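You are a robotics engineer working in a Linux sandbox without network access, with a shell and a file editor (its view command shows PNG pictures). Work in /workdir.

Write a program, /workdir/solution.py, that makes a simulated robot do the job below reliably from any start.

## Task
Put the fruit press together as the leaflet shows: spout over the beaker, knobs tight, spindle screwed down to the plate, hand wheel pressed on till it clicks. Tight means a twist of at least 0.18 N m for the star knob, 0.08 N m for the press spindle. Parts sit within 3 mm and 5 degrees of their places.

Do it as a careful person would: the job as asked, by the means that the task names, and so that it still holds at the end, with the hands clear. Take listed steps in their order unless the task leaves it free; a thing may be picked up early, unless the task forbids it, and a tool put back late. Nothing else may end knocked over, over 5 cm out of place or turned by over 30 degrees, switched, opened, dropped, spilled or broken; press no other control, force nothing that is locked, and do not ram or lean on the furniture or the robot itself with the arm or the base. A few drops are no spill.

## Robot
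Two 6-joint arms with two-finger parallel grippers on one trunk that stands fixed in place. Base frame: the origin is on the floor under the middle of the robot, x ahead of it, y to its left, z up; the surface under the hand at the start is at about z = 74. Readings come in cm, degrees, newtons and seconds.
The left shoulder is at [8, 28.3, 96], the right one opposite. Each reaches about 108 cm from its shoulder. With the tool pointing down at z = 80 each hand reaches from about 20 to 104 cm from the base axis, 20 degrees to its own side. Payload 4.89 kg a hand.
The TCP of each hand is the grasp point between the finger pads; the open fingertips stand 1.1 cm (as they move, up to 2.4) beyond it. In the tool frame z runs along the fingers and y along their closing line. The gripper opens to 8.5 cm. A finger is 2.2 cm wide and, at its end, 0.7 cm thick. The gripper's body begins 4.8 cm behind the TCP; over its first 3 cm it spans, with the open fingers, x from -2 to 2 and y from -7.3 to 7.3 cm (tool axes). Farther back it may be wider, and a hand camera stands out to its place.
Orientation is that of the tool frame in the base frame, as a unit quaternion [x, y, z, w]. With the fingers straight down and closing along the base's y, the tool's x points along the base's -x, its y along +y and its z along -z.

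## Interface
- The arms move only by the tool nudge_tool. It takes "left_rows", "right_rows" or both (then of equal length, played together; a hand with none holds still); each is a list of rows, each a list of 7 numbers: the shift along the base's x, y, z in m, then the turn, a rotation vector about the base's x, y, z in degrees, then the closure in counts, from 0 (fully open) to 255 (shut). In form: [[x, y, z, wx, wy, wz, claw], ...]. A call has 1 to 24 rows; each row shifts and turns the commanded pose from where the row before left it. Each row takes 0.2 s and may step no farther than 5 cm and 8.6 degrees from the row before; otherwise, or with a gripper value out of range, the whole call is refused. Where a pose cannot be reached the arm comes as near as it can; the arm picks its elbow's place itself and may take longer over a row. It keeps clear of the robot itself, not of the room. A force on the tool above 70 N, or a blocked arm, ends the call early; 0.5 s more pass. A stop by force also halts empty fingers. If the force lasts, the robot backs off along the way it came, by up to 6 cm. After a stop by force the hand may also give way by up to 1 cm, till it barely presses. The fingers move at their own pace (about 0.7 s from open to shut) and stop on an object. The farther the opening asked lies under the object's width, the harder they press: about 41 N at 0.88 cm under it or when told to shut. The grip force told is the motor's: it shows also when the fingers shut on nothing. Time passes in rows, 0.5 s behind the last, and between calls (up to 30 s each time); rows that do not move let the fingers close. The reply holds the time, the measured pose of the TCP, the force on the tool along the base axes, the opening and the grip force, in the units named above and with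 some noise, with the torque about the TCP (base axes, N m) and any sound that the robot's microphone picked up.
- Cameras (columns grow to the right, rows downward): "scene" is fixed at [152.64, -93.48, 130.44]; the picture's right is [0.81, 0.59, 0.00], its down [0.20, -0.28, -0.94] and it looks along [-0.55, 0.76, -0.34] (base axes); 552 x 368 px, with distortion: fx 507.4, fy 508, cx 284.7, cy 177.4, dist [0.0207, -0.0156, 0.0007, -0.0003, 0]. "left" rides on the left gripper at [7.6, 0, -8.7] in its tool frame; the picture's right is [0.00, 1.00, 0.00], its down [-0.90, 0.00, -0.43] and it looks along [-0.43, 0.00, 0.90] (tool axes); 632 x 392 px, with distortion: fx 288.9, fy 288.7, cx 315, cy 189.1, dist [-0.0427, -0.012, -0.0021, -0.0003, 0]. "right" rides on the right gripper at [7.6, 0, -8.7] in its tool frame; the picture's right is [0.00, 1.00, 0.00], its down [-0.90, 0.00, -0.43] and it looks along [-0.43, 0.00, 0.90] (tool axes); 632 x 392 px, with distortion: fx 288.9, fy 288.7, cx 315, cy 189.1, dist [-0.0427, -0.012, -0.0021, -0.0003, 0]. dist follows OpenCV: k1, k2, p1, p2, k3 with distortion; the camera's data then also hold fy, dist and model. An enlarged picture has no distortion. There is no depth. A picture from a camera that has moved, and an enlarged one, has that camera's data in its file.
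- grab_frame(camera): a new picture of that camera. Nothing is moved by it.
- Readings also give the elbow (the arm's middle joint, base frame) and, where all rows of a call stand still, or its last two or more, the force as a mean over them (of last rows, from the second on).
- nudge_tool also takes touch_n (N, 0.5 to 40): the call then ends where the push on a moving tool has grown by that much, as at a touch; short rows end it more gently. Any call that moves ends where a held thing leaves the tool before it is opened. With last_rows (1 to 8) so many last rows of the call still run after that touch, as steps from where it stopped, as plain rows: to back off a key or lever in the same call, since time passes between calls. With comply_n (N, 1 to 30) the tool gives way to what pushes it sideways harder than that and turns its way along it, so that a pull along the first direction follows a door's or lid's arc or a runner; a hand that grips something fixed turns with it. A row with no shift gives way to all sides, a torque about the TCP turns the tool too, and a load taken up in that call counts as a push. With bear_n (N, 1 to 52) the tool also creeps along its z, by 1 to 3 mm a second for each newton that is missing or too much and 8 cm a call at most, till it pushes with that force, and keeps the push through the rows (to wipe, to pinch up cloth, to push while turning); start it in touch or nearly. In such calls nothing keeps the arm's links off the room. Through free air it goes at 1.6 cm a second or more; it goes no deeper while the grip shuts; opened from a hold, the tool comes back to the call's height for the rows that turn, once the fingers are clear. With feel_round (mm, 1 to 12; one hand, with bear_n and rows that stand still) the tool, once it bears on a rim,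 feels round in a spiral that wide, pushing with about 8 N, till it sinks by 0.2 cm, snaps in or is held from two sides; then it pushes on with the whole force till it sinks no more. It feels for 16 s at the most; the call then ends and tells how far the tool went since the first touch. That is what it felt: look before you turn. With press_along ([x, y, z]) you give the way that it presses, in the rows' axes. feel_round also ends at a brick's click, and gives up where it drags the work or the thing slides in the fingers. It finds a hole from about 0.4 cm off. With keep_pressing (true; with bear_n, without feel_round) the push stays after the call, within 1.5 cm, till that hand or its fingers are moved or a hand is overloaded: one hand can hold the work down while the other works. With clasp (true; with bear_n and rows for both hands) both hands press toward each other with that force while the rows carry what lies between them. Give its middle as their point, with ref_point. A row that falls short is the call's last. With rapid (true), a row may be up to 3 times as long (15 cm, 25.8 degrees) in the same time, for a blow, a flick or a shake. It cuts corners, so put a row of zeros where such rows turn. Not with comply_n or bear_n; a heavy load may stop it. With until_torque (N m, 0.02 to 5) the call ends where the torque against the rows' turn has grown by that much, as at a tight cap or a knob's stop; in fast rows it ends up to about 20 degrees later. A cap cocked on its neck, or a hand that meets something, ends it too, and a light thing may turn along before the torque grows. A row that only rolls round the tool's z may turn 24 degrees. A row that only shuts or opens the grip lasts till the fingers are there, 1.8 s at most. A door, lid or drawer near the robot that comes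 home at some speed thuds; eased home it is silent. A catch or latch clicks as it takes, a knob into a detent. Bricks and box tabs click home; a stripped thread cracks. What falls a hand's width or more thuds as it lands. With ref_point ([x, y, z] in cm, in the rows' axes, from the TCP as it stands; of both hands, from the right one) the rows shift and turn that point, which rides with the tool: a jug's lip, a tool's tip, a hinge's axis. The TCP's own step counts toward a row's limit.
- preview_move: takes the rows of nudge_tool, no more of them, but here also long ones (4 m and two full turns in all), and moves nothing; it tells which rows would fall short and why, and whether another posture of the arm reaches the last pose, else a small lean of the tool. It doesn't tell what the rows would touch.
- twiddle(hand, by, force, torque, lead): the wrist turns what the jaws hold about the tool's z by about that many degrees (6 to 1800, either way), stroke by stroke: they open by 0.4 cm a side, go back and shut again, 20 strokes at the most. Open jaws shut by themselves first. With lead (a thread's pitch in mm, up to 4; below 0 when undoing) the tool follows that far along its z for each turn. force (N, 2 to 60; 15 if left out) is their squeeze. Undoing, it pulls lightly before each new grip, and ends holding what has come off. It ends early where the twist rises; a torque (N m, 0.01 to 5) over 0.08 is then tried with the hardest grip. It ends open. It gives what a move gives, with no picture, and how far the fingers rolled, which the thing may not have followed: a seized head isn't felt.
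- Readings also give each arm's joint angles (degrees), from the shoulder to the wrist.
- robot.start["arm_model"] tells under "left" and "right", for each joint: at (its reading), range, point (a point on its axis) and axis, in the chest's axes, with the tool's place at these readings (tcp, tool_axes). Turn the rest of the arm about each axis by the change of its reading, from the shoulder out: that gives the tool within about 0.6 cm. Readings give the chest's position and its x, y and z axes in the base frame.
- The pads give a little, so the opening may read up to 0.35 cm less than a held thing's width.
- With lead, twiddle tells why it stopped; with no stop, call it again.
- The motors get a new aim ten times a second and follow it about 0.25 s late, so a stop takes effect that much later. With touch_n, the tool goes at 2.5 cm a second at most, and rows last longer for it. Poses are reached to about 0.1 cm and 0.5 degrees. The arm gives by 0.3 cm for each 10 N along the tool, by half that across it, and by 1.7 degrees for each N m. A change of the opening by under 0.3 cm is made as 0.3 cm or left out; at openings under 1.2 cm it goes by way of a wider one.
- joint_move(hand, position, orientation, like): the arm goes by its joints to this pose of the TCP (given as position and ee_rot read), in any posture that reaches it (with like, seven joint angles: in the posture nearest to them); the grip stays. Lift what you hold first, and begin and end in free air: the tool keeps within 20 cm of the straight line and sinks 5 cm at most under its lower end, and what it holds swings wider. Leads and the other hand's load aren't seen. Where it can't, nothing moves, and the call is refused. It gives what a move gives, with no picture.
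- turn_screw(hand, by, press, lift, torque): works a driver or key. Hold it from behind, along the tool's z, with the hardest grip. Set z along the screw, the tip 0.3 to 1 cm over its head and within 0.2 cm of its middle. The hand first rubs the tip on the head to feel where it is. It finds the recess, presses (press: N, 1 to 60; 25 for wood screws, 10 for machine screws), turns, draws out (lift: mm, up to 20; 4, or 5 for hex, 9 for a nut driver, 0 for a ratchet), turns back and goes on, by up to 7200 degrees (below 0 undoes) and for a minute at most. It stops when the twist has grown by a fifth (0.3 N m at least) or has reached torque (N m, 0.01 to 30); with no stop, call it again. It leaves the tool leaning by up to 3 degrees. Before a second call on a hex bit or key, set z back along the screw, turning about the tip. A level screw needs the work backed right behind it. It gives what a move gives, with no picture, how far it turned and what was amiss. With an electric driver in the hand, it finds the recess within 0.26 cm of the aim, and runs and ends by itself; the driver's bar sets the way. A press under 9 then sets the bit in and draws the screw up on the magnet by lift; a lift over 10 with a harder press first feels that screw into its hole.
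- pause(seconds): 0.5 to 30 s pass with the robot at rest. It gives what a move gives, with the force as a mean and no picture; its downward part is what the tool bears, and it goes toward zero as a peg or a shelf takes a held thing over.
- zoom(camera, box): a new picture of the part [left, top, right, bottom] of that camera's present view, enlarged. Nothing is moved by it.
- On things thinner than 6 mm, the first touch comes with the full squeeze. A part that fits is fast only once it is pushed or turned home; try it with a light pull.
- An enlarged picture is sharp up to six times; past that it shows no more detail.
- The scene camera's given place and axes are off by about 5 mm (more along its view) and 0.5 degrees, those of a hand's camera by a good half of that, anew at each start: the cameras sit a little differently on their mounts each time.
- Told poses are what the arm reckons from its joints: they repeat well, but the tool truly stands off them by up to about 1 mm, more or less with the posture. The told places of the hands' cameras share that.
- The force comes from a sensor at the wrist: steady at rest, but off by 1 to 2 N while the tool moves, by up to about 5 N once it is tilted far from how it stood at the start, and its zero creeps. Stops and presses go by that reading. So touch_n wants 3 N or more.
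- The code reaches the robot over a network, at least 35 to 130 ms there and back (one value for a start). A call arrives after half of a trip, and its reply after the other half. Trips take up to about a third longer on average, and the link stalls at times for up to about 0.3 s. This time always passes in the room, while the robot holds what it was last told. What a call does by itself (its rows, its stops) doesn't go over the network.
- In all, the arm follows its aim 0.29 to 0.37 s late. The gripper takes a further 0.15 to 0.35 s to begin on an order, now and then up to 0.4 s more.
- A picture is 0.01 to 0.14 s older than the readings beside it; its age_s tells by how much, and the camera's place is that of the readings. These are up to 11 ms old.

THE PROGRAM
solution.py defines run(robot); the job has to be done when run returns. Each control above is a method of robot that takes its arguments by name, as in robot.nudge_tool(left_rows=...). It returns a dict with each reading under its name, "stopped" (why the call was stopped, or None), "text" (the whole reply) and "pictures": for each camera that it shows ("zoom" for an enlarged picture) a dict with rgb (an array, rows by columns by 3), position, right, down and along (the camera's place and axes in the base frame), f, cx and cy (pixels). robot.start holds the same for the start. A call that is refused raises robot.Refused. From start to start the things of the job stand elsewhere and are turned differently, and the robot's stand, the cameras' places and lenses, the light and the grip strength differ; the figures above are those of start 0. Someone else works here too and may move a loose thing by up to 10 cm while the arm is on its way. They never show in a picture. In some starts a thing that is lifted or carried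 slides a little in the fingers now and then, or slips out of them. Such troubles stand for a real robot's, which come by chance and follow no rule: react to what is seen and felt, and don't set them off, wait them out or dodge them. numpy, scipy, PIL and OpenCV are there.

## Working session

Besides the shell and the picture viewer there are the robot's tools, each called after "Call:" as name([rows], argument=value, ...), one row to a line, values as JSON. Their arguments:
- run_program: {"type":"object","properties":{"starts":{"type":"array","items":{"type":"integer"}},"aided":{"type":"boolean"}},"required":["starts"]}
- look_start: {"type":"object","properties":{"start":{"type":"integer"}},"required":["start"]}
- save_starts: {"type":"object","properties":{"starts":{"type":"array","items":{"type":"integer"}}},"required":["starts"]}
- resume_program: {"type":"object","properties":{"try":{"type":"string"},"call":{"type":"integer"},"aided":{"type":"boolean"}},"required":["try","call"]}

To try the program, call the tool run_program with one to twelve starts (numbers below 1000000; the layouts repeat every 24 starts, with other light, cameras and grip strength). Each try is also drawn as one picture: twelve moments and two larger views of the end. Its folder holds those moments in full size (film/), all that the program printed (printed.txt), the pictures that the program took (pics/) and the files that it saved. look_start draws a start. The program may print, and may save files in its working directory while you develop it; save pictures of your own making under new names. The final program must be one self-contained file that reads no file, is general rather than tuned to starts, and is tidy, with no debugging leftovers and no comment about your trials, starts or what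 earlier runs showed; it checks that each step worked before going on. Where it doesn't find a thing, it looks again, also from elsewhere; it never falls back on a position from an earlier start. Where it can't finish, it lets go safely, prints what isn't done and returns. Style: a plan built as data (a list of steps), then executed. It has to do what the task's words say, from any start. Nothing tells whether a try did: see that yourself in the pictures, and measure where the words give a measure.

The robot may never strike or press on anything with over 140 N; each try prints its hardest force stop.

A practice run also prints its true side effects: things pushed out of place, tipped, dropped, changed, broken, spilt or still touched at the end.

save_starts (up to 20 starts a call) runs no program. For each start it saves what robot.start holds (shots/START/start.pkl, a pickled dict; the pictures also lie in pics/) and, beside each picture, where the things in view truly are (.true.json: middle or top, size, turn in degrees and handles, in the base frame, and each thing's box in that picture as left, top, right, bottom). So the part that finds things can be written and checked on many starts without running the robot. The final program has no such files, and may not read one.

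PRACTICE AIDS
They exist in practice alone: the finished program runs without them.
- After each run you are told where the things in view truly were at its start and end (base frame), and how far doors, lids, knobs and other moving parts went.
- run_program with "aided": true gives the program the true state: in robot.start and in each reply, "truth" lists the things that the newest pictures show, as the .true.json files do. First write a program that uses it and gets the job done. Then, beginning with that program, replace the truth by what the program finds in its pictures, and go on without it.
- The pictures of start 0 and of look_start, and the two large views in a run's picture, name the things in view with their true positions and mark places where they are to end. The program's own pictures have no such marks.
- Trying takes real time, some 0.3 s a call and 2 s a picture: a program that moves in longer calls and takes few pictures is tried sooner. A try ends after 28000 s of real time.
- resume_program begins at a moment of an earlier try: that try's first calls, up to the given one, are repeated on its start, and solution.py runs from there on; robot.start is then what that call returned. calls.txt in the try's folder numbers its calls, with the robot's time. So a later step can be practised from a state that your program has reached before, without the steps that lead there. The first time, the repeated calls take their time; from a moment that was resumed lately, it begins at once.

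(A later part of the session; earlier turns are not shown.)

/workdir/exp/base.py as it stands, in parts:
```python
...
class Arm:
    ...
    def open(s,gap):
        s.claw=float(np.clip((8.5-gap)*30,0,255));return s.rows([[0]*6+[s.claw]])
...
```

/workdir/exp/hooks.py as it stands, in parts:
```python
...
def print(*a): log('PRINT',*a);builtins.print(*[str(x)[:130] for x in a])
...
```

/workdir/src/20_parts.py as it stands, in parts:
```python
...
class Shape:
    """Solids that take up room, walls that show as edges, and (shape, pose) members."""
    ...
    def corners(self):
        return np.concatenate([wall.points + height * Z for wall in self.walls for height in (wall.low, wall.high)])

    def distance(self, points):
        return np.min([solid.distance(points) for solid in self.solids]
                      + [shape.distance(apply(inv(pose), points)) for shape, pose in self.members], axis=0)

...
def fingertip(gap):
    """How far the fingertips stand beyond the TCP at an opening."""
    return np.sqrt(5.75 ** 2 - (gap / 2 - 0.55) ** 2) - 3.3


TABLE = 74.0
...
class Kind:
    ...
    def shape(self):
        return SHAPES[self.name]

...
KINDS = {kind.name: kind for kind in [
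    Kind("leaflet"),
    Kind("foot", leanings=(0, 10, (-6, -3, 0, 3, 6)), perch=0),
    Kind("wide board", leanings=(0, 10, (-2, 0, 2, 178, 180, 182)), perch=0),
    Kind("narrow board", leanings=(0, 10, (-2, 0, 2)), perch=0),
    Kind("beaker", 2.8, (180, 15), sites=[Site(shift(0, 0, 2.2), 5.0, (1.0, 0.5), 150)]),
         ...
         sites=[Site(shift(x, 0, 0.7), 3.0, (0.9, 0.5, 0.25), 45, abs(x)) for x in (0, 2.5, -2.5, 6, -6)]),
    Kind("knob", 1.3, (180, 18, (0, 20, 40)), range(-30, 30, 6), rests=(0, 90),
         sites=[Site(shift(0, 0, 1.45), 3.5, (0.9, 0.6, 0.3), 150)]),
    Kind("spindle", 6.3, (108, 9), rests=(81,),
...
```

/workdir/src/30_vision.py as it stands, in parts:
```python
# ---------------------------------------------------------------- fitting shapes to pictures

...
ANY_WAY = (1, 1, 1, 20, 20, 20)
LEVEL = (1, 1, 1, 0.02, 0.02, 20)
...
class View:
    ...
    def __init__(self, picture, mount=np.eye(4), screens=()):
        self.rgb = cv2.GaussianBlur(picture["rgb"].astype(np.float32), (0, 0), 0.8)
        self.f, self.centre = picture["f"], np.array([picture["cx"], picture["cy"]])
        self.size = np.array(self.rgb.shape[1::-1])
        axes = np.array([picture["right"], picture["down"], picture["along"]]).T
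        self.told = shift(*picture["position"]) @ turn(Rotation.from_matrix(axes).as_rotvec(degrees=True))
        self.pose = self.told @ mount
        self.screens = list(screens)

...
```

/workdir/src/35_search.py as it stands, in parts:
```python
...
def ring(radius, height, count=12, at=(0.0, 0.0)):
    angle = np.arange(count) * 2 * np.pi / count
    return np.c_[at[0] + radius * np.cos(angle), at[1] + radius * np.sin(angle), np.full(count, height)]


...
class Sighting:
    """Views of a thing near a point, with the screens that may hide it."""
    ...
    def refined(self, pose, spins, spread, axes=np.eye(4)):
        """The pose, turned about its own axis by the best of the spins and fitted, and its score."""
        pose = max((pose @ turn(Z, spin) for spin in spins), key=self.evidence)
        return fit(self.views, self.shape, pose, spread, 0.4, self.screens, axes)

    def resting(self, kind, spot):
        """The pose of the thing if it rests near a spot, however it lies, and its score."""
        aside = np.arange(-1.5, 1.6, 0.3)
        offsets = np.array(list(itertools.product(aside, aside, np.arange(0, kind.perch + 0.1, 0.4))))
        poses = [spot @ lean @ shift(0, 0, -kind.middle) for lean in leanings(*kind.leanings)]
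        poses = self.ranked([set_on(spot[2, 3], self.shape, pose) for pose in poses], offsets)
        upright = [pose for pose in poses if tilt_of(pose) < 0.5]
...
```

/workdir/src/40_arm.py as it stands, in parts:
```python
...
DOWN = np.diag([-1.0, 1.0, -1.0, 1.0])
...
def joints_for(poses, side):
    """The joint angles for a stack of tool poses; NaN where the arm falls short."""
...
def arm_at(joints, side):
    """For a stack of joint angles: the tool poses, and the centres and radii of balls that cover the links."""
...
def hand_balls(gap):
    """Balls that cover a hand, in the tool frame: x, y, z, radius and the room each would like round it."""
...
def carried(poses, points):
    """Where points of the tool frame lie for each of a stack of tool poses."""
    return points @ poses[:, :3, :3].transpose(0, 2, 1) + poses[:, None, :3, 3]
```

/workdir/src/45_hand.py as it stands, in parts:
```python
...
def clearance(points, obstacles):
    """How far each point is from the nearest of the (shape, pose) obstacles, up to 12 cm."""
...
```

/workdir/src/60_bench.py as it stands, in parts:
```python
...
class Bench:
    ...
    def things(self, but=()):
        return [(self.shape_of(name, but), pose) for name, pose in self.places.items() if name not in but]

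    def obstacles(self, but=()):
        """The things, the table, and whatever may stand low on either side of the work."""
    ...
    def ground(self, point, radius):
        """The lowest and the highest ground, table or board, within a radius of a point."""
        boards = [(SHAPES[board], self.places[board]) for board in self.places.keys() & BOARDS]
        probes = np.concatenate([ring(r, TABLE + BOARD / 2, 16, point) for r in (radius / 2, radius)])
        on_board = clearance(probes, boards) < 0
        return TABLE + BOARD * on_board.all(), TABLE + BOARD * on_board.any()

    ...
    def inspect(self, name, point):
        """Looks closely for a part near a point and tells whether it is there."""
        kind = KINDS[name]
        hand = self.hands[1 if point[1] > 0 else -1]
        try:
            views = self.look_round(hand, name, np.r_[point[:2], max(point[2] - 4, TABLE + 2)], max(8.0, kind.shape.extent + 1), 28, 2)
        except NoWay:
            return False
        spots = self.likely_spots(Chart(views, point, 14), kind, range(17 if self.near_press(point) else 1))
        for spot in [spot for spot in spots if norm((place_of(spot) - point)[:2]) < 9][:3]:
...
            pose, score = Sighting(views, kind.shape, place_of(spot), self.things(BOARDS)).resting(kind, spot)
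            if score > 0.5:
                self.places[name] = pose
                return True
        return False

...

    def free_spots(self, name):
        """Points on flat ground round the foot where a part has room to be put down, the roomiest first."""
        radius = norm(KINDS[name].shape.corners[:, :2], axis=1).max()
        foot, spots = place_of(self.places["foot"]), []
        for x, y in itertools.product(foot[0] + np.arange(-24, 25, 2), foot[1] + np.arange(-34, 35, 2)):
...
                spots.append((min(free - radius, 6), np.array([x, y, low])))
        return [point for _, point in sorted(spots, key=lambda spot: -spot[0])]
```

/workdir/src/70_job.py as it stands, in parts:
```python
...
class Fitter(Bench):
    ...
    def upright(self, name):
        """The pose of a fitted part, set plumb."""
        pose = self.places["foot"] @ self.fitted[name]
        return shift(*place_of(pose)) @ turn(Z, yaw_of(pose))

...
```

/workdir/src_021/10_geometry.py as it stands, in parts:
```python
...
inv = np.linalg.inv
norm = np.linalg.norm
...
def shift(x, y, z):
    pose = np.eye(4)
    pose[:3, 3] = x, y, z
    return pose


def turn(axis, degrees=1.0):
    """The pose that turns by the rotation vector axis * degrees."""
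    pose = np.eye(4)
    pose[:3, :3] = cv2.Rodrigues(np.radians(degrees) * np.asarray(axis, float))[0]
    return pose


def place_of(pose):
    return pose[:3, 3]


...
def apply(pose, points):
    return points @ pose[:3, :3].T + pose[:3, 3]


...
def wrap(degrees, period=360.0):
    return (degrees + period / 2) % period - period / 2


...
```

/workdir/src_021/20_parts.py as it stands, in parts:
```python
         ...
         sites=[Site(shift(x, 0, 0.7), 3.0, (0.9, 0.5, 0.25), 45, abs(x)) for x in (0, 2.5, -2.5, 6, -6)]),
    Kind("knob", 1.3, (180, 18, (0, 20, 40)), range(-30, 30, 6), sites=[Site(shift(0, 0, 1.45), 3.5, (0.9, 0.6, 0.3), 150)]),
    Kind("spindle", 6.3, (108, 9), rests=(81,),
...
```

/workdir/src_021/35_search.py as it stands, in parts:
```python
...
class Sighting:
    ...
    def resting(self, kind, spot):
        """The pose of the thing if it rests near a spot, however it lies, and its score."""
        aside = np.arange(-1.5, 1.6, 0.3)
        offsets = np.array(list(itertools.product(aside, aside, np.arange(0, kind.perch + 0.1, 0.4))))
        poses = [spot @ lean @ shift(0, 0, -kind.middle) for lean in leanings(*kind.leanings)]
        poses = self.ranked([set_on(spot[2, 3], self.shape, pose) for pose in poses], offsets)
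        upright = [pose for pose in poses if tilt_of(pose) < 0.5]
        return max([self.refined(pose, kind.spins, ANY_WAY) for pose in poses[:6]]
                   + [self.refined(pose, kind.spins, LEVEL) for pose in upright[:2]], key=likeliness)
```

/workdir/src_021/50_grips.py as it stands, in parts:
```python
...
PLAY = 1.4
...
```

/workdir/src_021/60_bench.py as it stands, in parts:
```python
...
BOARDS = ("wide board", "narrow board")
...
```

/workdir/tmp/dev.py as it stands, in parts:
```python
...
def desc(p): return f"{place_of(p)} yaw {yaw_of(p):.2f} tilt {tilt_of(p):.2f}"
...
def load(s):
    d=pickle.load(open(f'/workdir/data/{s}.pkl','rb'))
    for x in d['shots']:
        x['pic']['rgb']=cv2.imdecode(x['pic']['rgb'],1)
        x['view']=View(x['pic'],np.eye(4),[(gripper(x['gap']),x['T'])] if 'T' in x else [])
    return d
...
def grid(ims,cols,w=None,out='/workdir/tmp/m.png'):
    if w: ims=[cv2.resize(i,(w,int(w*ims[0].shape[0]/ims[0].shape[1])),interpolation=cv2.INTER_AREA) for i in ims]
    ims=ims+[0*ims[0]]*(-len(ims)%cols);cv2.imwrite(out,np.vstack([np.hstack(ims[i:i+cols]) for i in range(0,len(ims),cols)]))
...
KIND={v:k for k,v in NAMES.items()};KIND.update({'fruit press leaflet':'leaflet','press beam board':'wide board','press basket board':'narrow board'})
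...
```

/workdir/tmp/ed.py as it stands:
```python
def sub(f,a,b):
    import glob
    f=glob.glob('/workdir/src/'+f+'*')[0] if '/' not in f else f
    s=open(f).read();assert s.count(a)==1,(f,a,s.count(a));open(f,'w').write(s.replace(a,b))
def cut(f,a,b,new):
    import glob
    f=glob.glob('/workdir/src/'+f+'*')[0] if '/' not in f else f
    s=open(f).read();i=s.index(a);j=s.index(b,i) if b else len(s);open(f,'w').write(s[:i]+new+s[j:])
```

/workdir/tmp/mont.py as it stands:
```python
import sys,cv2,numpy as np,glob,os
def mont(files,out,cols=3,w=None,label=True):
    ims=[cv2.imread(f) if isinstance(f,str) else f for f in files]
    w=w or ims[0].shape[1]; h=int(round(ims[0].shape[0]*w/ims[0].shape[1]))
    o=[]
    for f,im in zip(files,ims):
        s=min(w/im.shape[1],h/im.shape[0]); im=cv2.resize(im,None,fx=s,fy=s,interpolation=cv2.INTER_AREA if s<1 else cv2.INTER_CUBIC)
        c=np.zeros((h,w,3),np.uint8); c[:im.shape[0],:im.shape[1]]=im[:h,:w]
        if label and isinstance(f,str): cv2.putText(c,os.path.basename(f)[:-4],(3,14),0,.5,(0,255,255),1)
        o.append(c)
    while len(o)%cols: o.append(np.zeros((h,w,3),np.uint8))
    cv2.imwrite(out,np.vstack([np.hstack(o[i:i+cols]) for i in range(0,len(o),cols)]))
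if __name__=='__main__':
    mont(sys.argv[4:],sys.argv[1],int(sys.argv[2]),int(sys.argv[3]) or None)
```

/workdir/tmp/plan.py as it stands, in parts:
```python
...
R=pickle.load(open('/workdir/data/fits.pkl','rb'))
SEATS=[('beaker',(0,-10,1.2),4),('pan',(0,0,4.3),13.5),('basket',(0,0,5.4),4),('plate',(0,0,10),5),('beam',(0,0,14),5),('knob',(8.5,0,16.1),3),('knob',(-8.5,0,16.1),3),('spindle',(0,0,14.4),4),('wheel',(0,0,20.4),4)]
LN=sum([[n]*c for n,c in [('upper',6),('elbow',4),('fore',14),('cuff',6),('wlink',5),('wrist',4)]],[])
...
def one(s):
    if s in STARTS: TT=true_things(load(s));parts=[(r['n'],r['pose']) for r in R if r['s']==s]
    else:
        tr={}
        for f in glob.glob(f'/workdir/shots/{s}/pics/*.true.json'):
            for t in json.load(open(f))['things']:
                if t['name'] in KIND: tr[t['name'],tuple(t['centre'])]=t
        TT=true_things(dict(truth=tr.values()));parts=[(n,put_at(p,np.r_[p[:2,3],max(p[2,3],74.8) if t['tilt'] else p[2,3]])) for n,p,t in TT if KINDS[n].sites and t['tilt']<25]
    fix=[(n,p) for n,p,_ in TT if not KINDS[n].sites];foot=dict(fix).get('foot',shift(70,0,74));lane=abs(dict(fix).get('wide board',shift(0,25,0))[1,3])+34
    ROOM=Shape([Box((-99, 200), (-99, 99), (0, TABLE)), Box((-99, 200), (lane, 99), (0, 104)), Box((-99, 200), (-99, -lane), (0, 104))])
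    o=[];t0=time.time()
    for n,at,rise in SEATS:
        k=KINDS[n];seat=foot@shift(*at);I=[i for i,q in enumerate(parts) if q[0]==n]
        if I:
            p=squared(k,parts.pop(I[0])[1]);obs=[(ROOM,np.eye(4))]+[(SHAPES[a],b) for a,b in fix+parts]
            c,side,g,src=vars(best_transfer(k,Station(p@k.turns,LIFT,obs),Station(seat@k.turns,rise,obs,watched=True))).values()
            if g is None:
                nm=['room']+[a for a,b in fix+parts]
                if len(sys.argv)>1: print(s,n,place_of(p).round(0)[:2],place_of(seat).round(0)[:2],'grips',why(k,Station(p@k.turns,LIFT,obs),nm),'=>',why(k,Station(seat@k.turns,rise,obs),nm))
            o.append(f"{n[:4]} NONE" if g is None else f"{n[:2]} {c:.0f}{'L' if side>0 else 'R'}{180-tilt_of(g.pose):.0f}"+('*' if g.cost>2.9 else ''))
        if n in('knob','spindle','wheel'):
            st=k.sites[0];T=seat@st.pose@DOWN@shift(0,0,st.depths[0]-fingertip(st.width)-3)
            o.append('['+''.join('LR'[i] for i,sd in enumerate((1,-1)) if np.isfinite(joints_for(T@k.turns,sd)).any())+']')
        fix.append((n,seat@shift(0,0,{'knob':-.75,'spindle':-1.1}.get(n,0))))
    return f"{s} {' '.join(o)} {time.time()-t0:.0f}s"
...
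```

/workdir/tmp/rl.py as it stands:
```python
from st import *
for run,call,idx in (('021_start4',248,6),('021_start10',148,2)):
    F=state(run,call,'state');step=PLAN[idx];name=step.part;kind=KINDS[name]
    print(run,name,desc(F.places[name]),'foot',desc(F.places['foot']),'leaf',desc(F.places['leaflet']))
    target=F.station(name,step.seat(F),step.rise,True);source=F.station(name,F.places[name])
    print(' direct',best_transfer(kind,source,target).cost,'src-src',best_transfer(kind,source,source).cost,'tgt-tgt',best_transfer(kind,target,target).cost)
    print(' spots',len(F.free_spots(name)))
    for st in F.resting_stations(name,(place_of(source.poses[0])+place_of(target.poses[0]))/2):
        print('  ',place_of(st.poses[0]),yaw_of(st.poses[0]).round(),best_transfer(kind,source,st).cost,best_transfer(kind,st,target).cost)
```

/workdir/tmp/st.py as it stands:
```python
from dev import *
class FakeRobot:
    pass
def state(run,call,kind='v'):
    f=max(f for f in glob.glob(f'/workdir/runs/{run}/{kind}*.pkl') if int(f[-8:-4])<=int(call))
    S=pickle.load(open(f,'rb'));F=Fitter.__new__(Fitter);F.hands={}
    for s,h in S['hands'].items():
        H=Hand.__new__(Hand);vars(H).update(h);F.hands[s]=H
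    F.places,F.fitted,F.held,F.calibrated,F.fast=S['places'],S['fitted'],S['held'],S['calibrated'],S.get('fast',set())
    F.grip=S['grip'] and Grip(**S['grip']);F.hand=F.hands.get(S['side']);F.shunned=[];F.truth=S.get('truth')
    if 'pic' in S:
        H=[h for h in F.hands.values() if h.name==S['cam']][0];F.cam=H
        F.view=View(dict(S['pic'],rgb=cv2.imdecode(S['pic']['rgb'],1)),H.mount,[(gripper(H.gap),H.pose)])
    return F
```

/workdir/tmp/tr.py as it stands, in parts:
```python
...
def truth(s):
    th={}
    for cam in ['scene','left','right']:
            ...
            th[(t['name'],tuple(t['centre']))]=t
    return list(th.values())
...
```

```bash
cd /workdir/tmp; python - <<'E'
from ed import *
cut('60','    def free_spots',None,'''    def free_spots(self, name):
        """Points on flat ground round the foot where a part has room to be put down, the roomiest first."""
        radius = norm(KINDS[name].shape.corners[:, :2], axis=1).max()
        foot, spots = place_of(self.places["foot"]), []
        for x, y in itertools.product(foot[0] + np.arange(-24, 25, 2), foot[1] + np.arange(-34, 35, 2)):
            low, high = self.ground((x, y), min(radius, 4.5) + 1.5)
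            over = np.concatenate([ring(r, TABLE + 1.5, 24, (x, y)) for r in np.arange(0, radius + 2.5, 0.7)])
            if low == high and clearance(over, self.things([name])).min() > 0.3:
                free = clearance(over[:1], self.things([name, *BOARDS]))[0]
                spots.append((min(free - radius, 6), np.array([x, y, low])))
        return [point for _, point in sorted(spots, key=lambda spot: -spot[0])]
''')
sub('60','''            pose, score = Sighting(views, kind.shape, place_of(spot), self.things(BOARDS)).resting(kind, spot)''','''            spot[2, 3] = max(spot[2, 3], self.ground(place_of(spot), kind.shape.extent + 1)[0])
            pose, score = Sighting(views, kind.shape, place_of(spot), self.things(BOARDS)).resting(kind, spot)''')
sub('35','''        return max([self.refined(pose, kind.spins, ANY_WAY) for pose in poses[:6]]
                   + [self.refined(pose, kind.spins, LEVEL) for pose in upright[:2]], key=likeliness)''','''        found = [self.refined(pose, kind.spins, ANY_WAY) for pose in poses[:6]]
        found += [self.refined(pose, kind.spins, LEVEL) for pose in upright[:2]]
        sunk = [spot[2, 3] - apply(pose, self.shape.corners)[:, 2].min() for pose, _ in found]
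        return max([(pose, score - max(0, depth - 0.35)) for (pose, score), depth in zip(found, sunk)], key=likeliness)''')
sub('20','range(-30, 30, 6), sites=','range(-30, 30, 6), rests=(0, 90),\n         sites=')
E
time python rl.py; cat sett.py
```

```text
021_start4 first knob [90.163 29.375 75.639] yaw 81.99 tilt 88.14 foot [69.754  1.145 74.   ] yaw 90.26 tilt 0.00 leaf [43.2  2.  74. ] yaw 96.00 tilt 0.00
 direct inf src-src 1.148456528649333 tgt-tgt 0.11383239132816962
 spots 290
   [75.754  9.145 74.   ] 0.0 inf 11.68854275187608
   [74.566  9.145 75.744] 117.0 10.481053702474227 inf
   [75.16   8.117 75.744] 177.0 inf 14.695452142574323
   [76.348  8.117 75.744] -123.0 inf inf
   [76.941  9.145 75.744] -63.0 inf 23.90545801138305
   [76.348 10.174 75.744] -3.0 8.250576044899022 inf
   [75.16  10.174 75.744] 57.0 9.901104680008803 23.893870966671244
   [67.754 19.145 74.8  ] 0.0 inf 0.13113784421289293
   [66.566 19.145 76.544] 117.0 1.939781193715777 10.279339229291935
   [67.16  18.117 76.544] 177.0 1.2531673928169096 8.710881580166806
   [68.348 18.117 76.544] -123.0 6.879484411164403 8.882066440316997
   [68.941 19.145 76.544] -63.0 inf 11.28134191170458
   [68.348 20.174 76.544] -3.0 0.6850024631859735 14.524595503945571
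   [67.16  20.174 76.544] 57.0 0.6470346789875174 14.29040397608256
   [83.754 33.145 74.8  ] 0.0 inf 0.215722557302417
   [82.566 33.145 76.544] 117.0 0.7370721617829311 12.117901597982023
   [83.16  32.117 76.544] 177.0 0.7353375783484852 14.61521461554396
   [84.348 32.117 76.544] -123.0 0.7882788134397751 13.875180917261355
   [84.941 33.145 76.544] -63.0 19.33634751486561 9.386311073581414
   [84.348 34.174 76.544] -3.0 0.8313575861225936 8.63936334900783
   [83.16  34.174 76.544] 57.0 0.7352824103835179 10.570728006608762
   [93.754 21.145 74.   ] 0.0 inf 2.1989170623343286
   [92.566 21.145 75.744] 117.0 2.165229416764213 inf
   [93.16  20.117 75.744] 177.0 3.1424075514134038 14.430495162408866
   [94.348 20.117 75.744] -123.0 3.3797733585416707 9.584608241632
   [94.941 21.145 75.744] -63.0 inf 11.468202102648315
   [94.348 22.174 75.744] -3.0 3.1874916488782925 13.99101885548962
   [93.16  22.174 75.744] 57.0 2.344070623690101 17.199165039946603
   [93.754 13.145 74.   ] 0.0 inf 2.3943894119235702
   [92.566 13.145 75.744] 117.0 2.8489802934868624 inf
   [93.16  12.117 75.744] 177.0 3.3153067473602955 16.585146751517975
   [94.348 12.117 75.744] -123.0 6.6012762134244385 8.83200902531477
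   [94.941 13.145 75.744] -63.0 inf 11.660981335753537
   [94.348 14.174 75.744] -3.0 3.3363041441248686 14.15160534539131
   [93.16  14.174 75.744] 57.0 4.703138084274728 23.91728992594208
   [89.754  7.145 74.   ] 0.0 inf 2.223520816916674
   [88.566  7.145 75.744] 117.0 2.3965797052380724 inf
   [89.16   6.117 75.744] 177.0 3.144643827528477 14.24843400626513
   [90.348  6.117 75.744] -123.0 3.7030406277321837 8.817909414847918
   [90.941  7.145 75.744] -63.0 inf 11.771768083896387
   [90.348  8.174 75.744] -3.0 3.1628176843063467 16.915529474750883
   [89.16   8.174 75.744] 57.0 2.3037661009718633 17.559286235066857
021_start10 pan [ 79.746 -33.919  74.591] yaw 142.55 tilt 9.45 foot [85.011 -4.627 74.   ] yaw 86.94 tilt 0.00 leaf [58.   0.8 74. ] yaw 84.00 tilt 0.00
 direct 1.9028027427670375 src-src 1.0278413886747488 tgt-tgt 2.5719775904504014
 spots 27
   [ 79.011 -26.627  74.8  ] 0.0 0.7199742417790325 1.7690772372805426
   [ 79.011 -26.627  74.8  ] 60.0 0.6667433848408783 1.3554779181123717
   [ 79.011 -26.627  74.8  ] 120.0 0.6012432832961618 1.383730927022772
   [ 79.011 -26.627  74.8  ] 180.0 0.5877756398558528 1.4536939232476072
   [ 79.011 -26.627  74.8  ] -120.0 0.6240064434839057 1.5309007262666097
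   [ 79.011 -26.627  74.8  ] -60.0 0.7023616736099673 1.7314440661528225
   [ 67.011 -34.627  74.   ] 0.0 0.6424344093013469 1.3840360642435305
   [ 67.011 -34.627  74.   ] 60.0 0.6289152210795641 1.4529321623887297
   [ 67.011 -34.627  74.   ] 120.0 0.6356084903899395 1.5677943129644636
   [ 67.011 -34.627  74.   ] 180.0 0.7080325261671099 1.4913289998594728
   [ 67.011 -34.627  74.   ] -120.0 0.6833555395135142 1.4454226319000625
   [ 67.011 -34.627  74.   ] -60.0 0.6794474754125255 1.4084697704078026
   [109.011 -12.627  74.   ] 0.0 inf inf
   [109.011 -12.627  74.   ] 60.0 inf inf
   [109.011 -12.627  74.   ] 120.0 inf inf
   [109.011 -12.627  74.   ] 180.0 inf inf
   [109.011 -12.627  74.   ] -120.0 inf inf
   [109.011 -12.627  74.   ] -60.0 inf inf
   [ 61.011 -38.627  74.   ] 0.0 0.6844914160940199 1.465502625174838
   [ 61.011 -38.627  74.   ] 60.0 0.6658818771669797 1.6450764515101604
   [ 61.011 -38.627  74.   ] 120.0 0.7033261104561302 1.8001428468531802
   [ 61.011 -38.627  74.   ] 180.0 0.7844421726141659 1.609101004642232
   [ 61.011 -38.627  74.   ] -120.0 0.7458824805044183 1.5079495728909666
   [ 61.011 -38.627  74.   ] -60.0 0.7472179887426698 1.439965134725273
   [109.011   3.373  74.   ] 0.0 inf inf
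   [109.011   3.373  74.   ] 60.0 inf inf
   [109.011   3.373  74.   ] 120.0 inf inf
   [109.011   3.373  74.   ] 180.0 inf inf
   [109.011   3.373  74.   ] -120.0 inf inf
   [109.011   3.373  74.   ] -60.0 inf inf
from dev import *
from multiprocessing import Pool
cv2.setNumThreads(1)
M=pickle.load(open('/workdir/data/mounts.pkl','rb'))
only=sys.argv[1:]
def one(s):
    d=load(s);TT=true_things(d);out=[]
    sh=[x for x in d['shots'] if x['tag'] in KINDS and x['tag']!='foot']
    for a,b in zip(sh[::2],sh[1::2]):
        n=a['tag']
        if only and n not in only: continue
        views=[a['view'],b['view']]
        for v in views: v.pose=v.told@M[s,a['cam']][0]
        _,p,t=min([q for q in TT if q[0]==n],key=lambda q:norm(views[0].project(np.array(q[2]['centre']))[0]-views[0].size/2))
        t0=time.time();scr=[(SHAPES[k],q) for k,q,_ in TT if k in('foot','leaflet')]
        ch=Chart(views,t['centre'],14,scr)
        c=ch.spots(n,3)+(ch.spots('standing spindle',3) if n=='spindle' else [])
        c=[q for q in c if norm(place_of(q[0])[:2]-t['centre'][:2])<5]
        sp,sc0=max(c,key=lambda q:q[1]);pose,sc=Sighting(views,SHAPES[n],place_of(sp),scr).resting(KINDS[n],sp)
        P=apply(pose,SHAPES[n].corners);C=SHAPES[n].corners;mid=apply(pose,(C.min(0)+C.max(0))/2)
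        out.append(dict(s=s,n=n,pose=pose,sc=sc,sc0=sc0,err=mid-t['centre'],dt=tilt_of(pose)-t['tilt'],t=time.time()-t0,truth=t,idx=[i for i,x in enumerate(d['shots']) if x is a or x is b]))
    return out
if __name__=='__main__':
    R=sum(Pool(2).map(one,STARTS),[])
    if not only: pickle.dump(R,open('/workdir/data/fits.pkl','wb'))
    for n in KINDS:
        r=[x for x in R if x['n']==n]
        if not r: continue
        E=np.array([x['err'] for x in r]);print(n,'t %.1f'%np.mean([x['t'] for x in r]),'spot',np.percentile([x['sc0'] for x in r],[0,50]).round(2),'score',np.percentile([x['sc'] for x in r],[0,50]).round(2),'err med',np.median(E,0).round(2),np.median(abs(E),0).round(2))
        for x in r:
            dy=wrap(yaw_of(x['pose'])-x['truth']['yaw'],180 if n=='beam' else 360) if n in('pan','beam') else 0
            if norm(x['err'])>.3 or abs(x['dt'])>2.5 or abs(dy)>2: print('   ',x['s'],x['err'].round(2),'tilt',x['truth']['tilt'],round(x['dt'],1),'yaw',round(dy,1),'sc',round(x['sc'],2))
real	0m26.005s
user	0m25.449s
sys	0m0.148s
```

```bash
cd /workdir/tmp; sed -i 's/Box((-99, 200), (lane, 99), (0, 104)), Box((-99, 200), (-99, -lane), (0, 104))/Box((-99, 200), (sg*lane, sg*199), (0, 104)), Box((-99, 200), (-199*sg, -sg*(abs(dict(fix).get("narrow board",shift(0,22,0))[1,3])+50)), (0, 104))/; s/;lane=abs/;sg=np.sign(dict(fix).get("wide board",shift(0,25,0))[1,3]);lane=abs/' plan.py; sed -i "s/('basket',(0,0,5.4),4),('plate',(0,0,10),5),('beam',(0,0,14),5)/('basket',(0,0,5.4),13),('plate',(0,0,10),8),('beam',(0,0,14),6)/" plan.py; time python plan.py; cp ../data/fits.pkl ../data/fits_old.pk; time python sett.py
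```

```text
0 be 2L15 pa 1R0 ba 1R0 pl 0L0 be 3L15 kn 3L15 [LR] kn 4L15 [L] sp 1L0 [LR] wh 1L0 [LR] 1s
1 be 2L15 pa 1R0 ba 1R0 pl 0L0 be 2L0 kn 0L0 [LR] kn 2L15 [LR] [LR] wh 1L0 [LR] 1s
2 be 2L15 pa 1R0 ba 0R0 pl 0L0 be 2L0 kn 0L0 [LR] kn 1L0 [LR] sp 14L60* [LR] wh 0L0 [LR] 1s
3 be 15L45 pa 1R0 ba 1R0 pl 1L0 be 3L0 kn 1L0 [LR] kn 2L15 [R] [LR] wh 2L15 [R] 1s
4 be 1L0 pa 1R0 ba 0R0 pl 0L0 be 5L0 kn 4L15 [LR] knob NONE [LR] sp 9L60 [LR] wh 0L0 [LR] 1s
5 be 0L0 pa 1R0 ba 0R0 pl 0L0 be 2L0 kn 0L0 [LR] kn 2L15 [LR] sp 0L0 [LR] wh 0L0 [LR] 1s
6 be 7L30 pa 1R0 ba 1R0 pl 2L0 be 6L15 kn 1L0 [LR] kn 3L15 [R] sp 2L15 [R] wh 2L15 [R] 1s
7 be 1L0 pa 1R0 ba 0R0 pl 0L0 be 3L15 kn 0L0 [LR] kn 0L0 [LR] [LR] wh 0L0 [LR] 1s
8 be 5L15 pa 2R0 ba 1R0 pl 0L0 be 2L0 kn 1L0 [LR] kn 2L0 [LR] [LR] wh 1L0 [LR] 1s
9 be 3R15 pa 1L0 ba 0L0 pl 0R0 be 1R0 kn 0R0 [LR] kn 0R0 [LR] sp 0R0 [LR] wh 0R0 [LR] 1s
10 be 16L30 pa 2R0 ba 3R15 pl 2L15 be 7L15 kn 3L15 [L] knob NONE [R] sp 3L15 [] wh 3L15 [] 1s
11 be 1R0 pa 0L0 ba 0L0 pl 0R0 be 0R0 kn 0R0 [LR] kn 1R0 [LR] sp 8R60 [LR] wh 3R30 [LR] 1s
12 be 1L0 pa 2R0 ba 1R0 pl 0L0 be 2L0 kn 0L0 [LR] kn 7L30 [LR] [LR] wh 0L0 [LR] 1s
13 be 3L15 pa 1R0 ba 0R0 pl 0L0 be 2L0 kn 0L0 [LR] kn 1L0 [LR] sp 9L60 [LR] wh 0L0 [LR] 1s
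14 be 2L15 pa 0R0 ba 0R0 pl 0L0 be 11L0* kn 1L0 [LR] kn 0L0 [LR] sp 12L75 [LR] wh 1L15 [LR] 1s
15 be 3L15 pa 1R0 ba 1R0 pl 1L0 be 3L0 kn 1L0 [LR] kn 19L45 [R] sp 2L15 [LR] wh 2L15 [R] 1s
16 be 12L30 pa 2R0 ba 1R0 pl 0L0 be 2L0 kn 0L0 [LR] kn 2L15 [LR] [LR] wh 0L0 [LR] 1s
17 be 11L30 pa 1R0 ba 2R15 pl 1L0 be 12L0* kn 1L0 [LR] kn 4L15 [] sp 9L60 [L] wh 2L15 [L] 1s
18 be 8L30 pa 1R0 ba 1R0 pl 1L0 be 3L0 kn 1L0 [LR] kn 4L15 [R] sp 2L15 [LR] wh 2L15 [LR] 1s
19 be 1R15 pa 1L0 ba 0L0 pl 0R0 be 4R0 kn 0R0 [LR] kn 1R0 [LR] sp 8R60 [LR] wh 0R0 [LR] 1s
20 beak NONE pa 1R0 ba 1R0 pl 1L0 be 2L0 kn 2L0 [L] knob NONE [R] sp 9L60 [LR] wh 1L0 [LR] 1s
21 be 6L30 pa 1R0 ba 1R0 pl 0L0 be 2L0 kn 3L15 [LR] kn 1L0 [LR] sp 15L75 [LR] wh 1L15 [LR] 1s
22 be 3L15 pa 5R15 ba 2R0 pl 1L0 be 5L0 kn 1L0 [L] kn 3L15 [R] sp 23L75* [LR] wh 1L15 [LR] 1s
23 be 4L30 pa 1R0 ba 0R0 pl 0L0 be 2L0 kn 0L0 [LR] kn 1L0 [LR] sp 0L0 [LR] wh 0L0 [LR] 1s
beaker t 1.6 spot [0.16 0.3 ] score [0.62 0.82] err med [ 0.01 -0.01  0.07] [0.08 0.04 0.08]
    2 [0.07 0.01 0.09] tilt 20 3.9 yaw 0 sc 0.62
pan t 10.1 spot [0.41 0.58] score [0.52 0.76] err med [-0.02  0.07  0.05] [0.06 0.1  0.05]
    22 [-0.14  0.08 -0.57] tilt 0 6.2 yaw 1.5 sc 0.52
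basket t 1.2 spot [0.39 0.49] score [0.64 0.78] err med [ 0.01  0.09 -0.03] [0.05 0.12 0.03]
plate t 2.7 spot [0.87 0.92] score [0.74 0.85] err med [0.01 0.02 0.03] [0.07 0.05 0.03]
beam t 2.5 spot [0.71 0.83] score [0.74 0.81] err med [ 0.01  0.03 -0.  ] [0.11 0.07 0.01]
    4 [0.02 0.01 0.01] tilt 0 6.0 yaw 0.1 sc 0.8
    14 [-0.03  0.16 -0.02] tilt 180 -176.1 yaw 0.1 sc 0.84
    22 [-0.13  0.11  0.05] tilt 10 3.6 yaw -0.1 sc 0.85
spindle t 2.9 spot [0.54 0.74] score [0.56 0.69] err med [-0.01 -0.   -0.01] [0.07 0.05 0.05]
    2 [0.07 0.02 0.24] tilt 81 2.7 yaw 0 sc 0.58
    4 [-0.06  0.23  0.56] tilt 81 7.2 yaw 0 sc 0.59
    14 [-0.18  0.17  0.12] tilt 81 3.7 yaw 0 sc 0.62
wheel t 2.5 spot [0.39 0.41] score [0.68 0.77] err med [-0.01  0.02  0.12] [0.1  0.04 0.12]
knob t 3.0 spot [0.52 0.85] score [0.63 0.85] err med [-0.03  0.01  0.04] [0.08 0.06 0.04]
    4 [-0.12  0.07  0.04] tilt 90 -3.4 yaw 0 sc 0.63
    17 [0.16 0.05 0.13] tilt 0 3.5 yaw 0 sc 0.77
real	0m15.369s
user	0m25.646s
sys	0m1.243s

real	3m53.192s
user	6m52.131s
sys	0m0.858s
```

```bash
cd /workdir/tmp; cat > cmp.py <<'E'
from dev import *
def summ(R,tag):
    print(tag)
    for n in sorted({x['n'] for x in R}):
        r=[x for x in R if x['n']==n];E=norm([x['err'] for x in r],axis=1);T=abs(wrap(np.array([x['dt'] for x in r]),180))
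        print('  %8s err %.2f/%.2f tilt %.1f/%.1f sc %.2f/%.2f'%(n,np.sqrt((E**2).mean()),E.max(),np.sqrt((T**2).mean()),T.max(),np.mean([x['sc'] for x in r]),min(x['sc'] for x in r)))
if __name__=='__main__':
  for f in 'fits_old.pk','fits.pkl': summ(pickle.load(open('../data/'+f,'rb')),f)
E
python cmp.py; python plan.py 10 20
```

```text
fits_old.pk
    basket err 0.17/0.26 tilt 0.3/0.7 sc 0.76/0.65
    beaker err 0.16/0.24 tilt 0.3/0.7 sc 0.80/0.62
      beam err 0.14/0.19 tilt 2.1/5.9 sc 0.80/0.74
      knob err 0.14/0.25 tilt 0.3/0.9 sc 0.84/0.65
       pan err 0.18/0.29 tilt 0.3/0.4 sc 0.76/0.63
     plate err 0.14/0.23 tilt 0.7/1.4 sc 0.83/0.73
   spindle err 0.14/0.23 tilt 0.7/1.0 sc 0.68/0.56
     wheel err 0.19/0.28 tilt 0.7/2.3 sc 0.77/0.67
fits.pkl
    basket err 0.17/0.27 tilt 0.2/0.7 sc 0.76/0.64
    beaker err 0.17/0.25 tilt 1.1/3.9 sc 0.80/0.62
      beam err 0.14/0.18 tilt 2.2/6.0 sc 0.81/0.74
      knob err 0.15/0.25 tilt 1.0/3.5 sc 0.84/0.63
       pan err 0.24/0.59 tilt 1.7/6.2 sc 0.74/0.52
     plate err 0.14/0.20 tilt 0.5/1.1 sc 0.84/0.74
   spindle err 0.23/0.61 tilt 2.3/7.2 sc 0.67/0.56
     wheel err 0.19/0.28 tilt 0.6/2.0 sc 0.77/0.68
10 knob [110.  24.] [ 85. -13.] grips [(-0.5, 'leaflet/elbow lean 45'), (-99, 'ik')] => [(1.3, 'beam/hand z2 lean 30'), (1.6, 'foot/hand z2 lean 0')]
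20 beaker [107.  29.] [90.  1.] grips [(-1.0, 'leaflet/elbow lean 45'), (-99, 'ik')] => [(1.6, 'foot/hand z2 lean 15'), (1.6, 'foot/hand z2 lean 15')]
20 knob [98. 39.] [80. -8.] grips [(0.5, 'room/hand z2 lean 22'), (-99, 'ik')] => [(1.6, 'beam/hand z2 lean 15'), (1.6, 'foot/hand z2 lean 0')]
10 be 16L30 pa 2R0 ba 3R15 pl 2L15 be 7L15 kn 3L15 [L] knob NONE [R] sp 3L15 [] wh 3L15 [] 6s
20 beak NONE pa 1R0 ba 1R0 pl 1L0 be 2L0 kn 2L0 [L] knob NONE [R] sp 10L60 [LR] wh 1L0 [LR] 13s
```

```bash
cd /workdir/tmp; cat > far.py <<'E'
from st import *
LN=sum([[n]*c for n,c in [('upper',6),('elbow',4),('fore',14),('cuff',6),('wlink',5),('wrist',4)]],[])
for run,name in (('021_start20','beaker'),('021_start10','second knob'),('021_start10','beaker'),('021_start17','beaker')):
    F=state(run,135,'state');kind=KINDS[name];p=F.places[name];site=kind.sites[0]
    tr=state(run,100).truth['leaflet'][0]
    print(run,name,desc(p),'leaf',desc(F.places['leaflet']),tr['centre'],tr['yaw'],'board',place_of(F.places['wide board']))
    obs=F.obstacles([name]);names=['room']+[n for n in F.places if n!=name]
    for lane in 1,0:
      if not lane: obs[0]=(Shape(obs[0][0].solids[:1]),obs[0][1])
      for rolls in (0,),(-10,10):
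        res=[];b=hand_balls(site.width+PLAY)
        opts=list(itertools.product(range(-90,91,5),range(-80,0,5),rolls))
        T=np.array([shift(*place_of(p))@turn(Z,y)@site.pose@turn(Y,pi)@turn(X,r)@DOWN@turn(Z,f)@shift(0,0,.5-fingertip(site.width)) for y,pi,r in opts for f in (0,180)])
        J=joints_for(T,1);ok=np.flatnonzero(np.isfinite(J[:,0]));P,L,r=arm_at(J[ok],1)
        pts=np.concatenate([carried(P,b[:,:3]),L],1);rr=np.r_[b[:,3],r];like=np.r_[b[:,4],np.full(len(r),2.5)]
        D=np.array([(sh.distance(apply(inv(po),pts.reshape(-1,3))).reshape(pts.shape[:2])-rr)/like*2.5 for sh,po in obs])
        i=D.min((0,2)).argmax();o,m=np.unravel_index(D[:,i].argmin(),D[:,i].shape)
        print('  lane',lane,opts[ok[i]//2],'%.2f'%D[o,i,m],names[o],LN[m-len(b)] if m>=len(b) else 'hand',pts[i,m].round(1),J[ok[i]].round())
E
python far.py; grep -n "leant" ../runs/021_start{20,17}/log.txt | cut -c1-260
```

```text
021_start20 beaker [107.044  28.962  74.021] yaw 11.57 tilt 0.00 leaf [53.6  2.4 74. ] yaw 92.00 tilt 0.00 [54.0, 2.5, 87.3] 93.0 board [83.137 25.969 74.004]
  lane 1 (-35, -45, 0) 0.00 leaflet elbow [ 49.4  30.  105.1] [ -7.  78.  37. 152.  62. -33.]
  lane 1 (-50, -45, 10) 0.11 leaflet elbow [ 49.5  30.2 104.9] [ -8.  78.  37. 152.  60. 137.]
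  lane 0 (-60, -60, 0) 2.83 first knob hand [101.8  38.   82.3] [-13.  91.  15. 133.  34. 122.]
  lane 0 (-70, -55, 10) 2.58 leaflet elbow [51.1 33.6 97.8] [-12.  88.  19. 134.  39. 116.]
021_start10 second knob [110.1    24.389  74.047] yaw 41.28 tilt 0.43 leaf [58.   0.8 74. ] yaw 84.00 tilt 0.00 [58.4, 1.4, 87.3] 85.0 board [88.274 21.061 73.994]
  lane 1 (-5, -40, 0) 0.41 leaflet elbow [47.8 23.3 99.2] [  2.  86.  19. 145.  88.  -2.]
  lane 1 (-20, -40, 10) 0.41 leaflet elbow [47.8 23.2 99.5] [  2.  85.  21. 147.  88. -14.]
  lane 0 (-35, -50, 0) 0.91 leaflet elbow [49.7 28.1 98. ] [ -5.  87.  21. 151.  61. 152.]
  lane 0 (-45, -50, 10) 0.70 leaflet elbow [49.6 27.8 98.7] [ -4.  86.  24. 155.  63. 147.]
021_start10 beaker [102.326  30.798  74.904] yaw 2.88 tilt 0.00 leaf [58.   0.8 74. ] yaw 84.00 tilt 0.00 [58.4, 1.4, 87.3] 85.0 board [88.274 21.061 73.994]
  lane 1 (20, -30, 0) 6.50 spindle wrist [94.4 27.9 91.7] [   2.   70.   44.  142.  101. -161.]
  lane 1 (35, -30, -10) 6.54 room cuff [81.  43.7 94.1] [   1.   69.   47.  146.   99. -149.]
  lane 0 (-15, -35, 0) 8.44 leaflet elbow [ 46.3  27.5 112.6] [ -4.  67.  53. 154.  79. 164.]
  lane 0 (-15, -40, -10) 8.39 leaflet elbow [ 47.3  29.9 112. ] [ -8.  68.  55. 157.  66. 161.]
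021_start17 beaker [104.99   32.968  74.024] yaw 9.29 tilt 0.33 leaf [54.8 19.2 74. ] yaw 88.00 tilt 0.00 [55.3, 19.0, 87.3] 88.0 board [83.265 31.133 74.005]
  lane 1 (-10, -40, 0) 1.85 leaflet elbow [ 47.6  28.2 109.6] [ -5.  71.  49. 160.  80. 168.]
  lane 1 (-25, -40, 10) 1.82 leaflet elbow [ 47.6  28.2 109.6] [ -5.  71.  50. 161.  80. 157.]
  lane 0 (-10, -40, 0) 1.85 leaflet elbow [ 47.6  28.2 109.6] [ -5.  71.  49. 160.  80. 168.]
  lane 0 (-25, -40, 10) 1.82 leaflet elbow [ 47.6  28.2 109.6] [ -5.  71.  50. 161.  80. 157.]
../runs/021_start20/log.txt:82:[123 232s]   . l 6 {'touch_n': 4} [105.98  29.35  77.58] g 6.42 0 F [-0.7  1.  -0.1] M [-0.12 -0.06 -0.05] q 42.9 -16.4 the left upper arm leant on something, up to 18 N
../runs/021_start20/log.txt:83:[124 234s]   . l 1  [106.02  29.3   77.58] g 5.02 40 F [-0.3  2.2  3.3] M [-0.21 -0.02 -0.1 ] q 42.8 -16.7 the left upper arm leant on something, up to 19 N
```

```bash
cd /workdir/tmp; python - <<'E'
from dev import *
ims=[]
for s in (1,3,20,16):
    im=cv2.imread(glob.glob(f'../shots/{s}/pics/*scene.png')[0]);im=cv2.resize(im,None,fx=1.6,fy=1.6,interpolation=cv2.INTER_CUBIC);cv2.putText(im,str(s),(5,25),0,.9,(0,255,255),2);ims.append(im)
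    S=pickle.load(open(f'../shots/{s}/start.pkl','rb'));p=S['pictures']['scene']
    wb=[t for f in glob.glob(f'../shots/{s}/pics/*.true.json') for t in json.load(open(f))['things']]
    print(s,p['position'],im.shape,{t['name']:t['centre'] for t in wb if t['name'] not in KIND or 'board' in t['name']})
grid(ims,2)
E
```

```text
1 [ 119.67 -117.33  110.  ] (589, 883, 3) {'press beam board': [77.2, 21.5, 75.6], 'press basket board': [78.0, -25.5, 74.4], 'kitchen scale tare button': [64.4, 64.5, 91.9], 'tub of oat flakes': [44.0, 68.0, 96.0], 'kitchen scale': [73.0, 70.0, 90.9]}
3 [129.13 -70.89 127.98] (589, 883, 3) {'press basket board': [83.0, -25.5, 74.4]}
20 [144.6  111.99 122.34] (589, 883, 3) {'kitchen scale tare button': [69.4, 69.5, 91.9], 'press beam board': [83.0, 26.0, 75.6], 'tub of oat flakes': [49.0, 73.0, 96.0], 'press basket board': [83.0, -20.5, 74.4], 'kitchen scale': [78.0, 75.0, 90.9]}
16 [104.42  87.78 121.76] (589, 883, 3) {'kitchen scale tare button': [69.4, 69.5, 91.9], 'press basket board': [82.3, -21.0, 74.4], 'tub of oat flakes': [49.0, 73.0, 96.0], 'press beam board': [83.0, 26.0, 75.6], 'kitchen scale': [78.0, 75.0, 90.9]}
```

View /workdir/tmp/m.png

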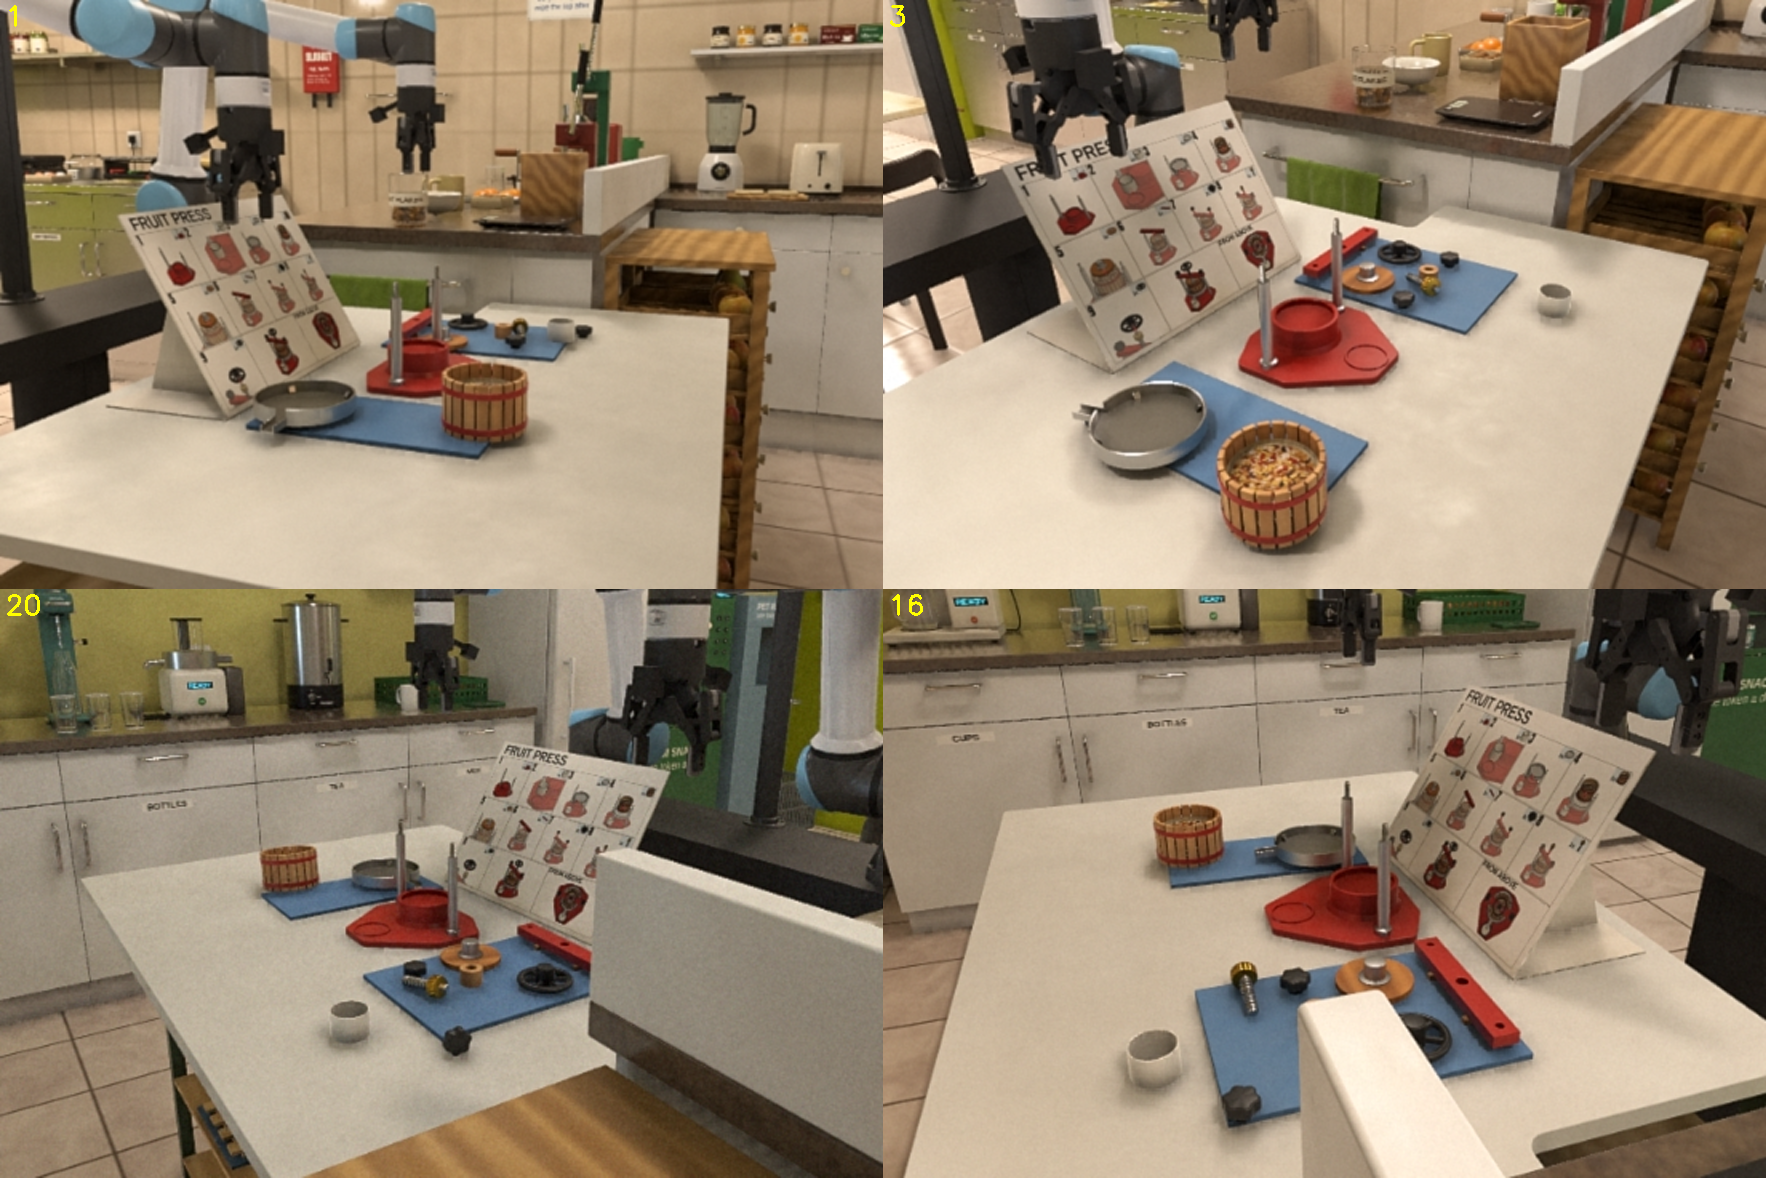

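```bash
cd /workdir/tmp; python - <<'E'
from dev import *
def ray(s,u,v):
    p=pickle.load(open(f'../shots/{s}/start.pkl','rb'))['pictures']['scene']
    return np.array(p['position']),np.array(p['along'])+np.array(p['right'])*(u/1.6-p['cx'])/p['f']+np.array(p['down'])*(v/1.6-p['cy'])/p['f']
B={1:(78,21,0),3:(83,21,0),20:(83,26,0),16:(83,26,0)}
for s,u,v,z in [(3,344,90,90),(3,672,146,90),(3,683,149,90),(1,583,233,90),(1,300,222,90),(20,590,412,90),(20,596,264,100),(16,418,415,100),(16,500,404,100),(3,679,66,100)]:
    o,d=ray(s,u,v);print(s,z,o+d*(z-o[2])/d[2]-B[s])
for s in range(24):
    wb={t['name']:t['centre'] for f in glob.glob(f'../shots/{s}/pics/*.true.json') for t in json.load(open(f))['things']}
    print(s,wb.get('press beam board'),wb.get('kitchen scale'),end=' | ')
E
```

```text
3 90 [-70.969  37.755  90.   ]
3 90 [12.081 35.457 90.   ]
3 90 [14.377 34.702 90.   ]
1 90 [ 9.806 48.615 90.   ]
1 90 [-65.958  51.985  90.   ]
20 90 [16.179 36.3   90.   ]
20 100 [  7.096  26.081 100.   ]
16 100 [ 13.771  31.222 100.   ]
16 100 [  9.411  31.553 100.   ]
3 100 [  4.475  59.752 100.   ]
0 [78.0, 26.0, 75.6] None | 1 [77.2, 21.5, 75.6] [73.0, 70.0, 90.9] | 2 [73.0, 26.0, 75.6] [68.0, 75.0, 90.9] | 3 None None | 4 [73.0, 26.0, 75.6] None | 5 [72.7, 31.2, 75.6] [68.0, 80.0, 90.9] | 6 [83.0, 21.0, 75.6] None | 7 [71.6, 24.9, 75.6] None | 8 [77.0, 26.7, 75.6] None | 9 [62.0, -26.0, 75.6] [67.0, -75.0, 90.9] | 10 None None | 11 [67.0, -21.0, 75.6] [72.0, -70.0, 90.9] | 12 [78.0, 26.0, 75.6] None | 13 [73.0, 26.0, 75.6] [68.0, 75.0, 90.9] | 14 [73.0, 26.0, 75.6] None | 15 [82.1, 22.4, 75.6] None | 16 [83.0, 26.0, 75.6] [78.0, 75.0, 90.9] | 17 [83.0, 31.0, 75.6] [78.0, 80.0, 90.9] | 18 None None | 19 [67.7, -21.8, 75.6] None | 20 [83.0, 26.0, 75.6] [78.0, 75.0, 90.9] | 21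 [78.0, 26.0, 75.6] [73.0, 75.0, 90.9] | 22 [83.0, 26.0, 75.6] None | 23 [73.0, 26.0, 75.6] [68.0, 75.0, 90.9] | 
```

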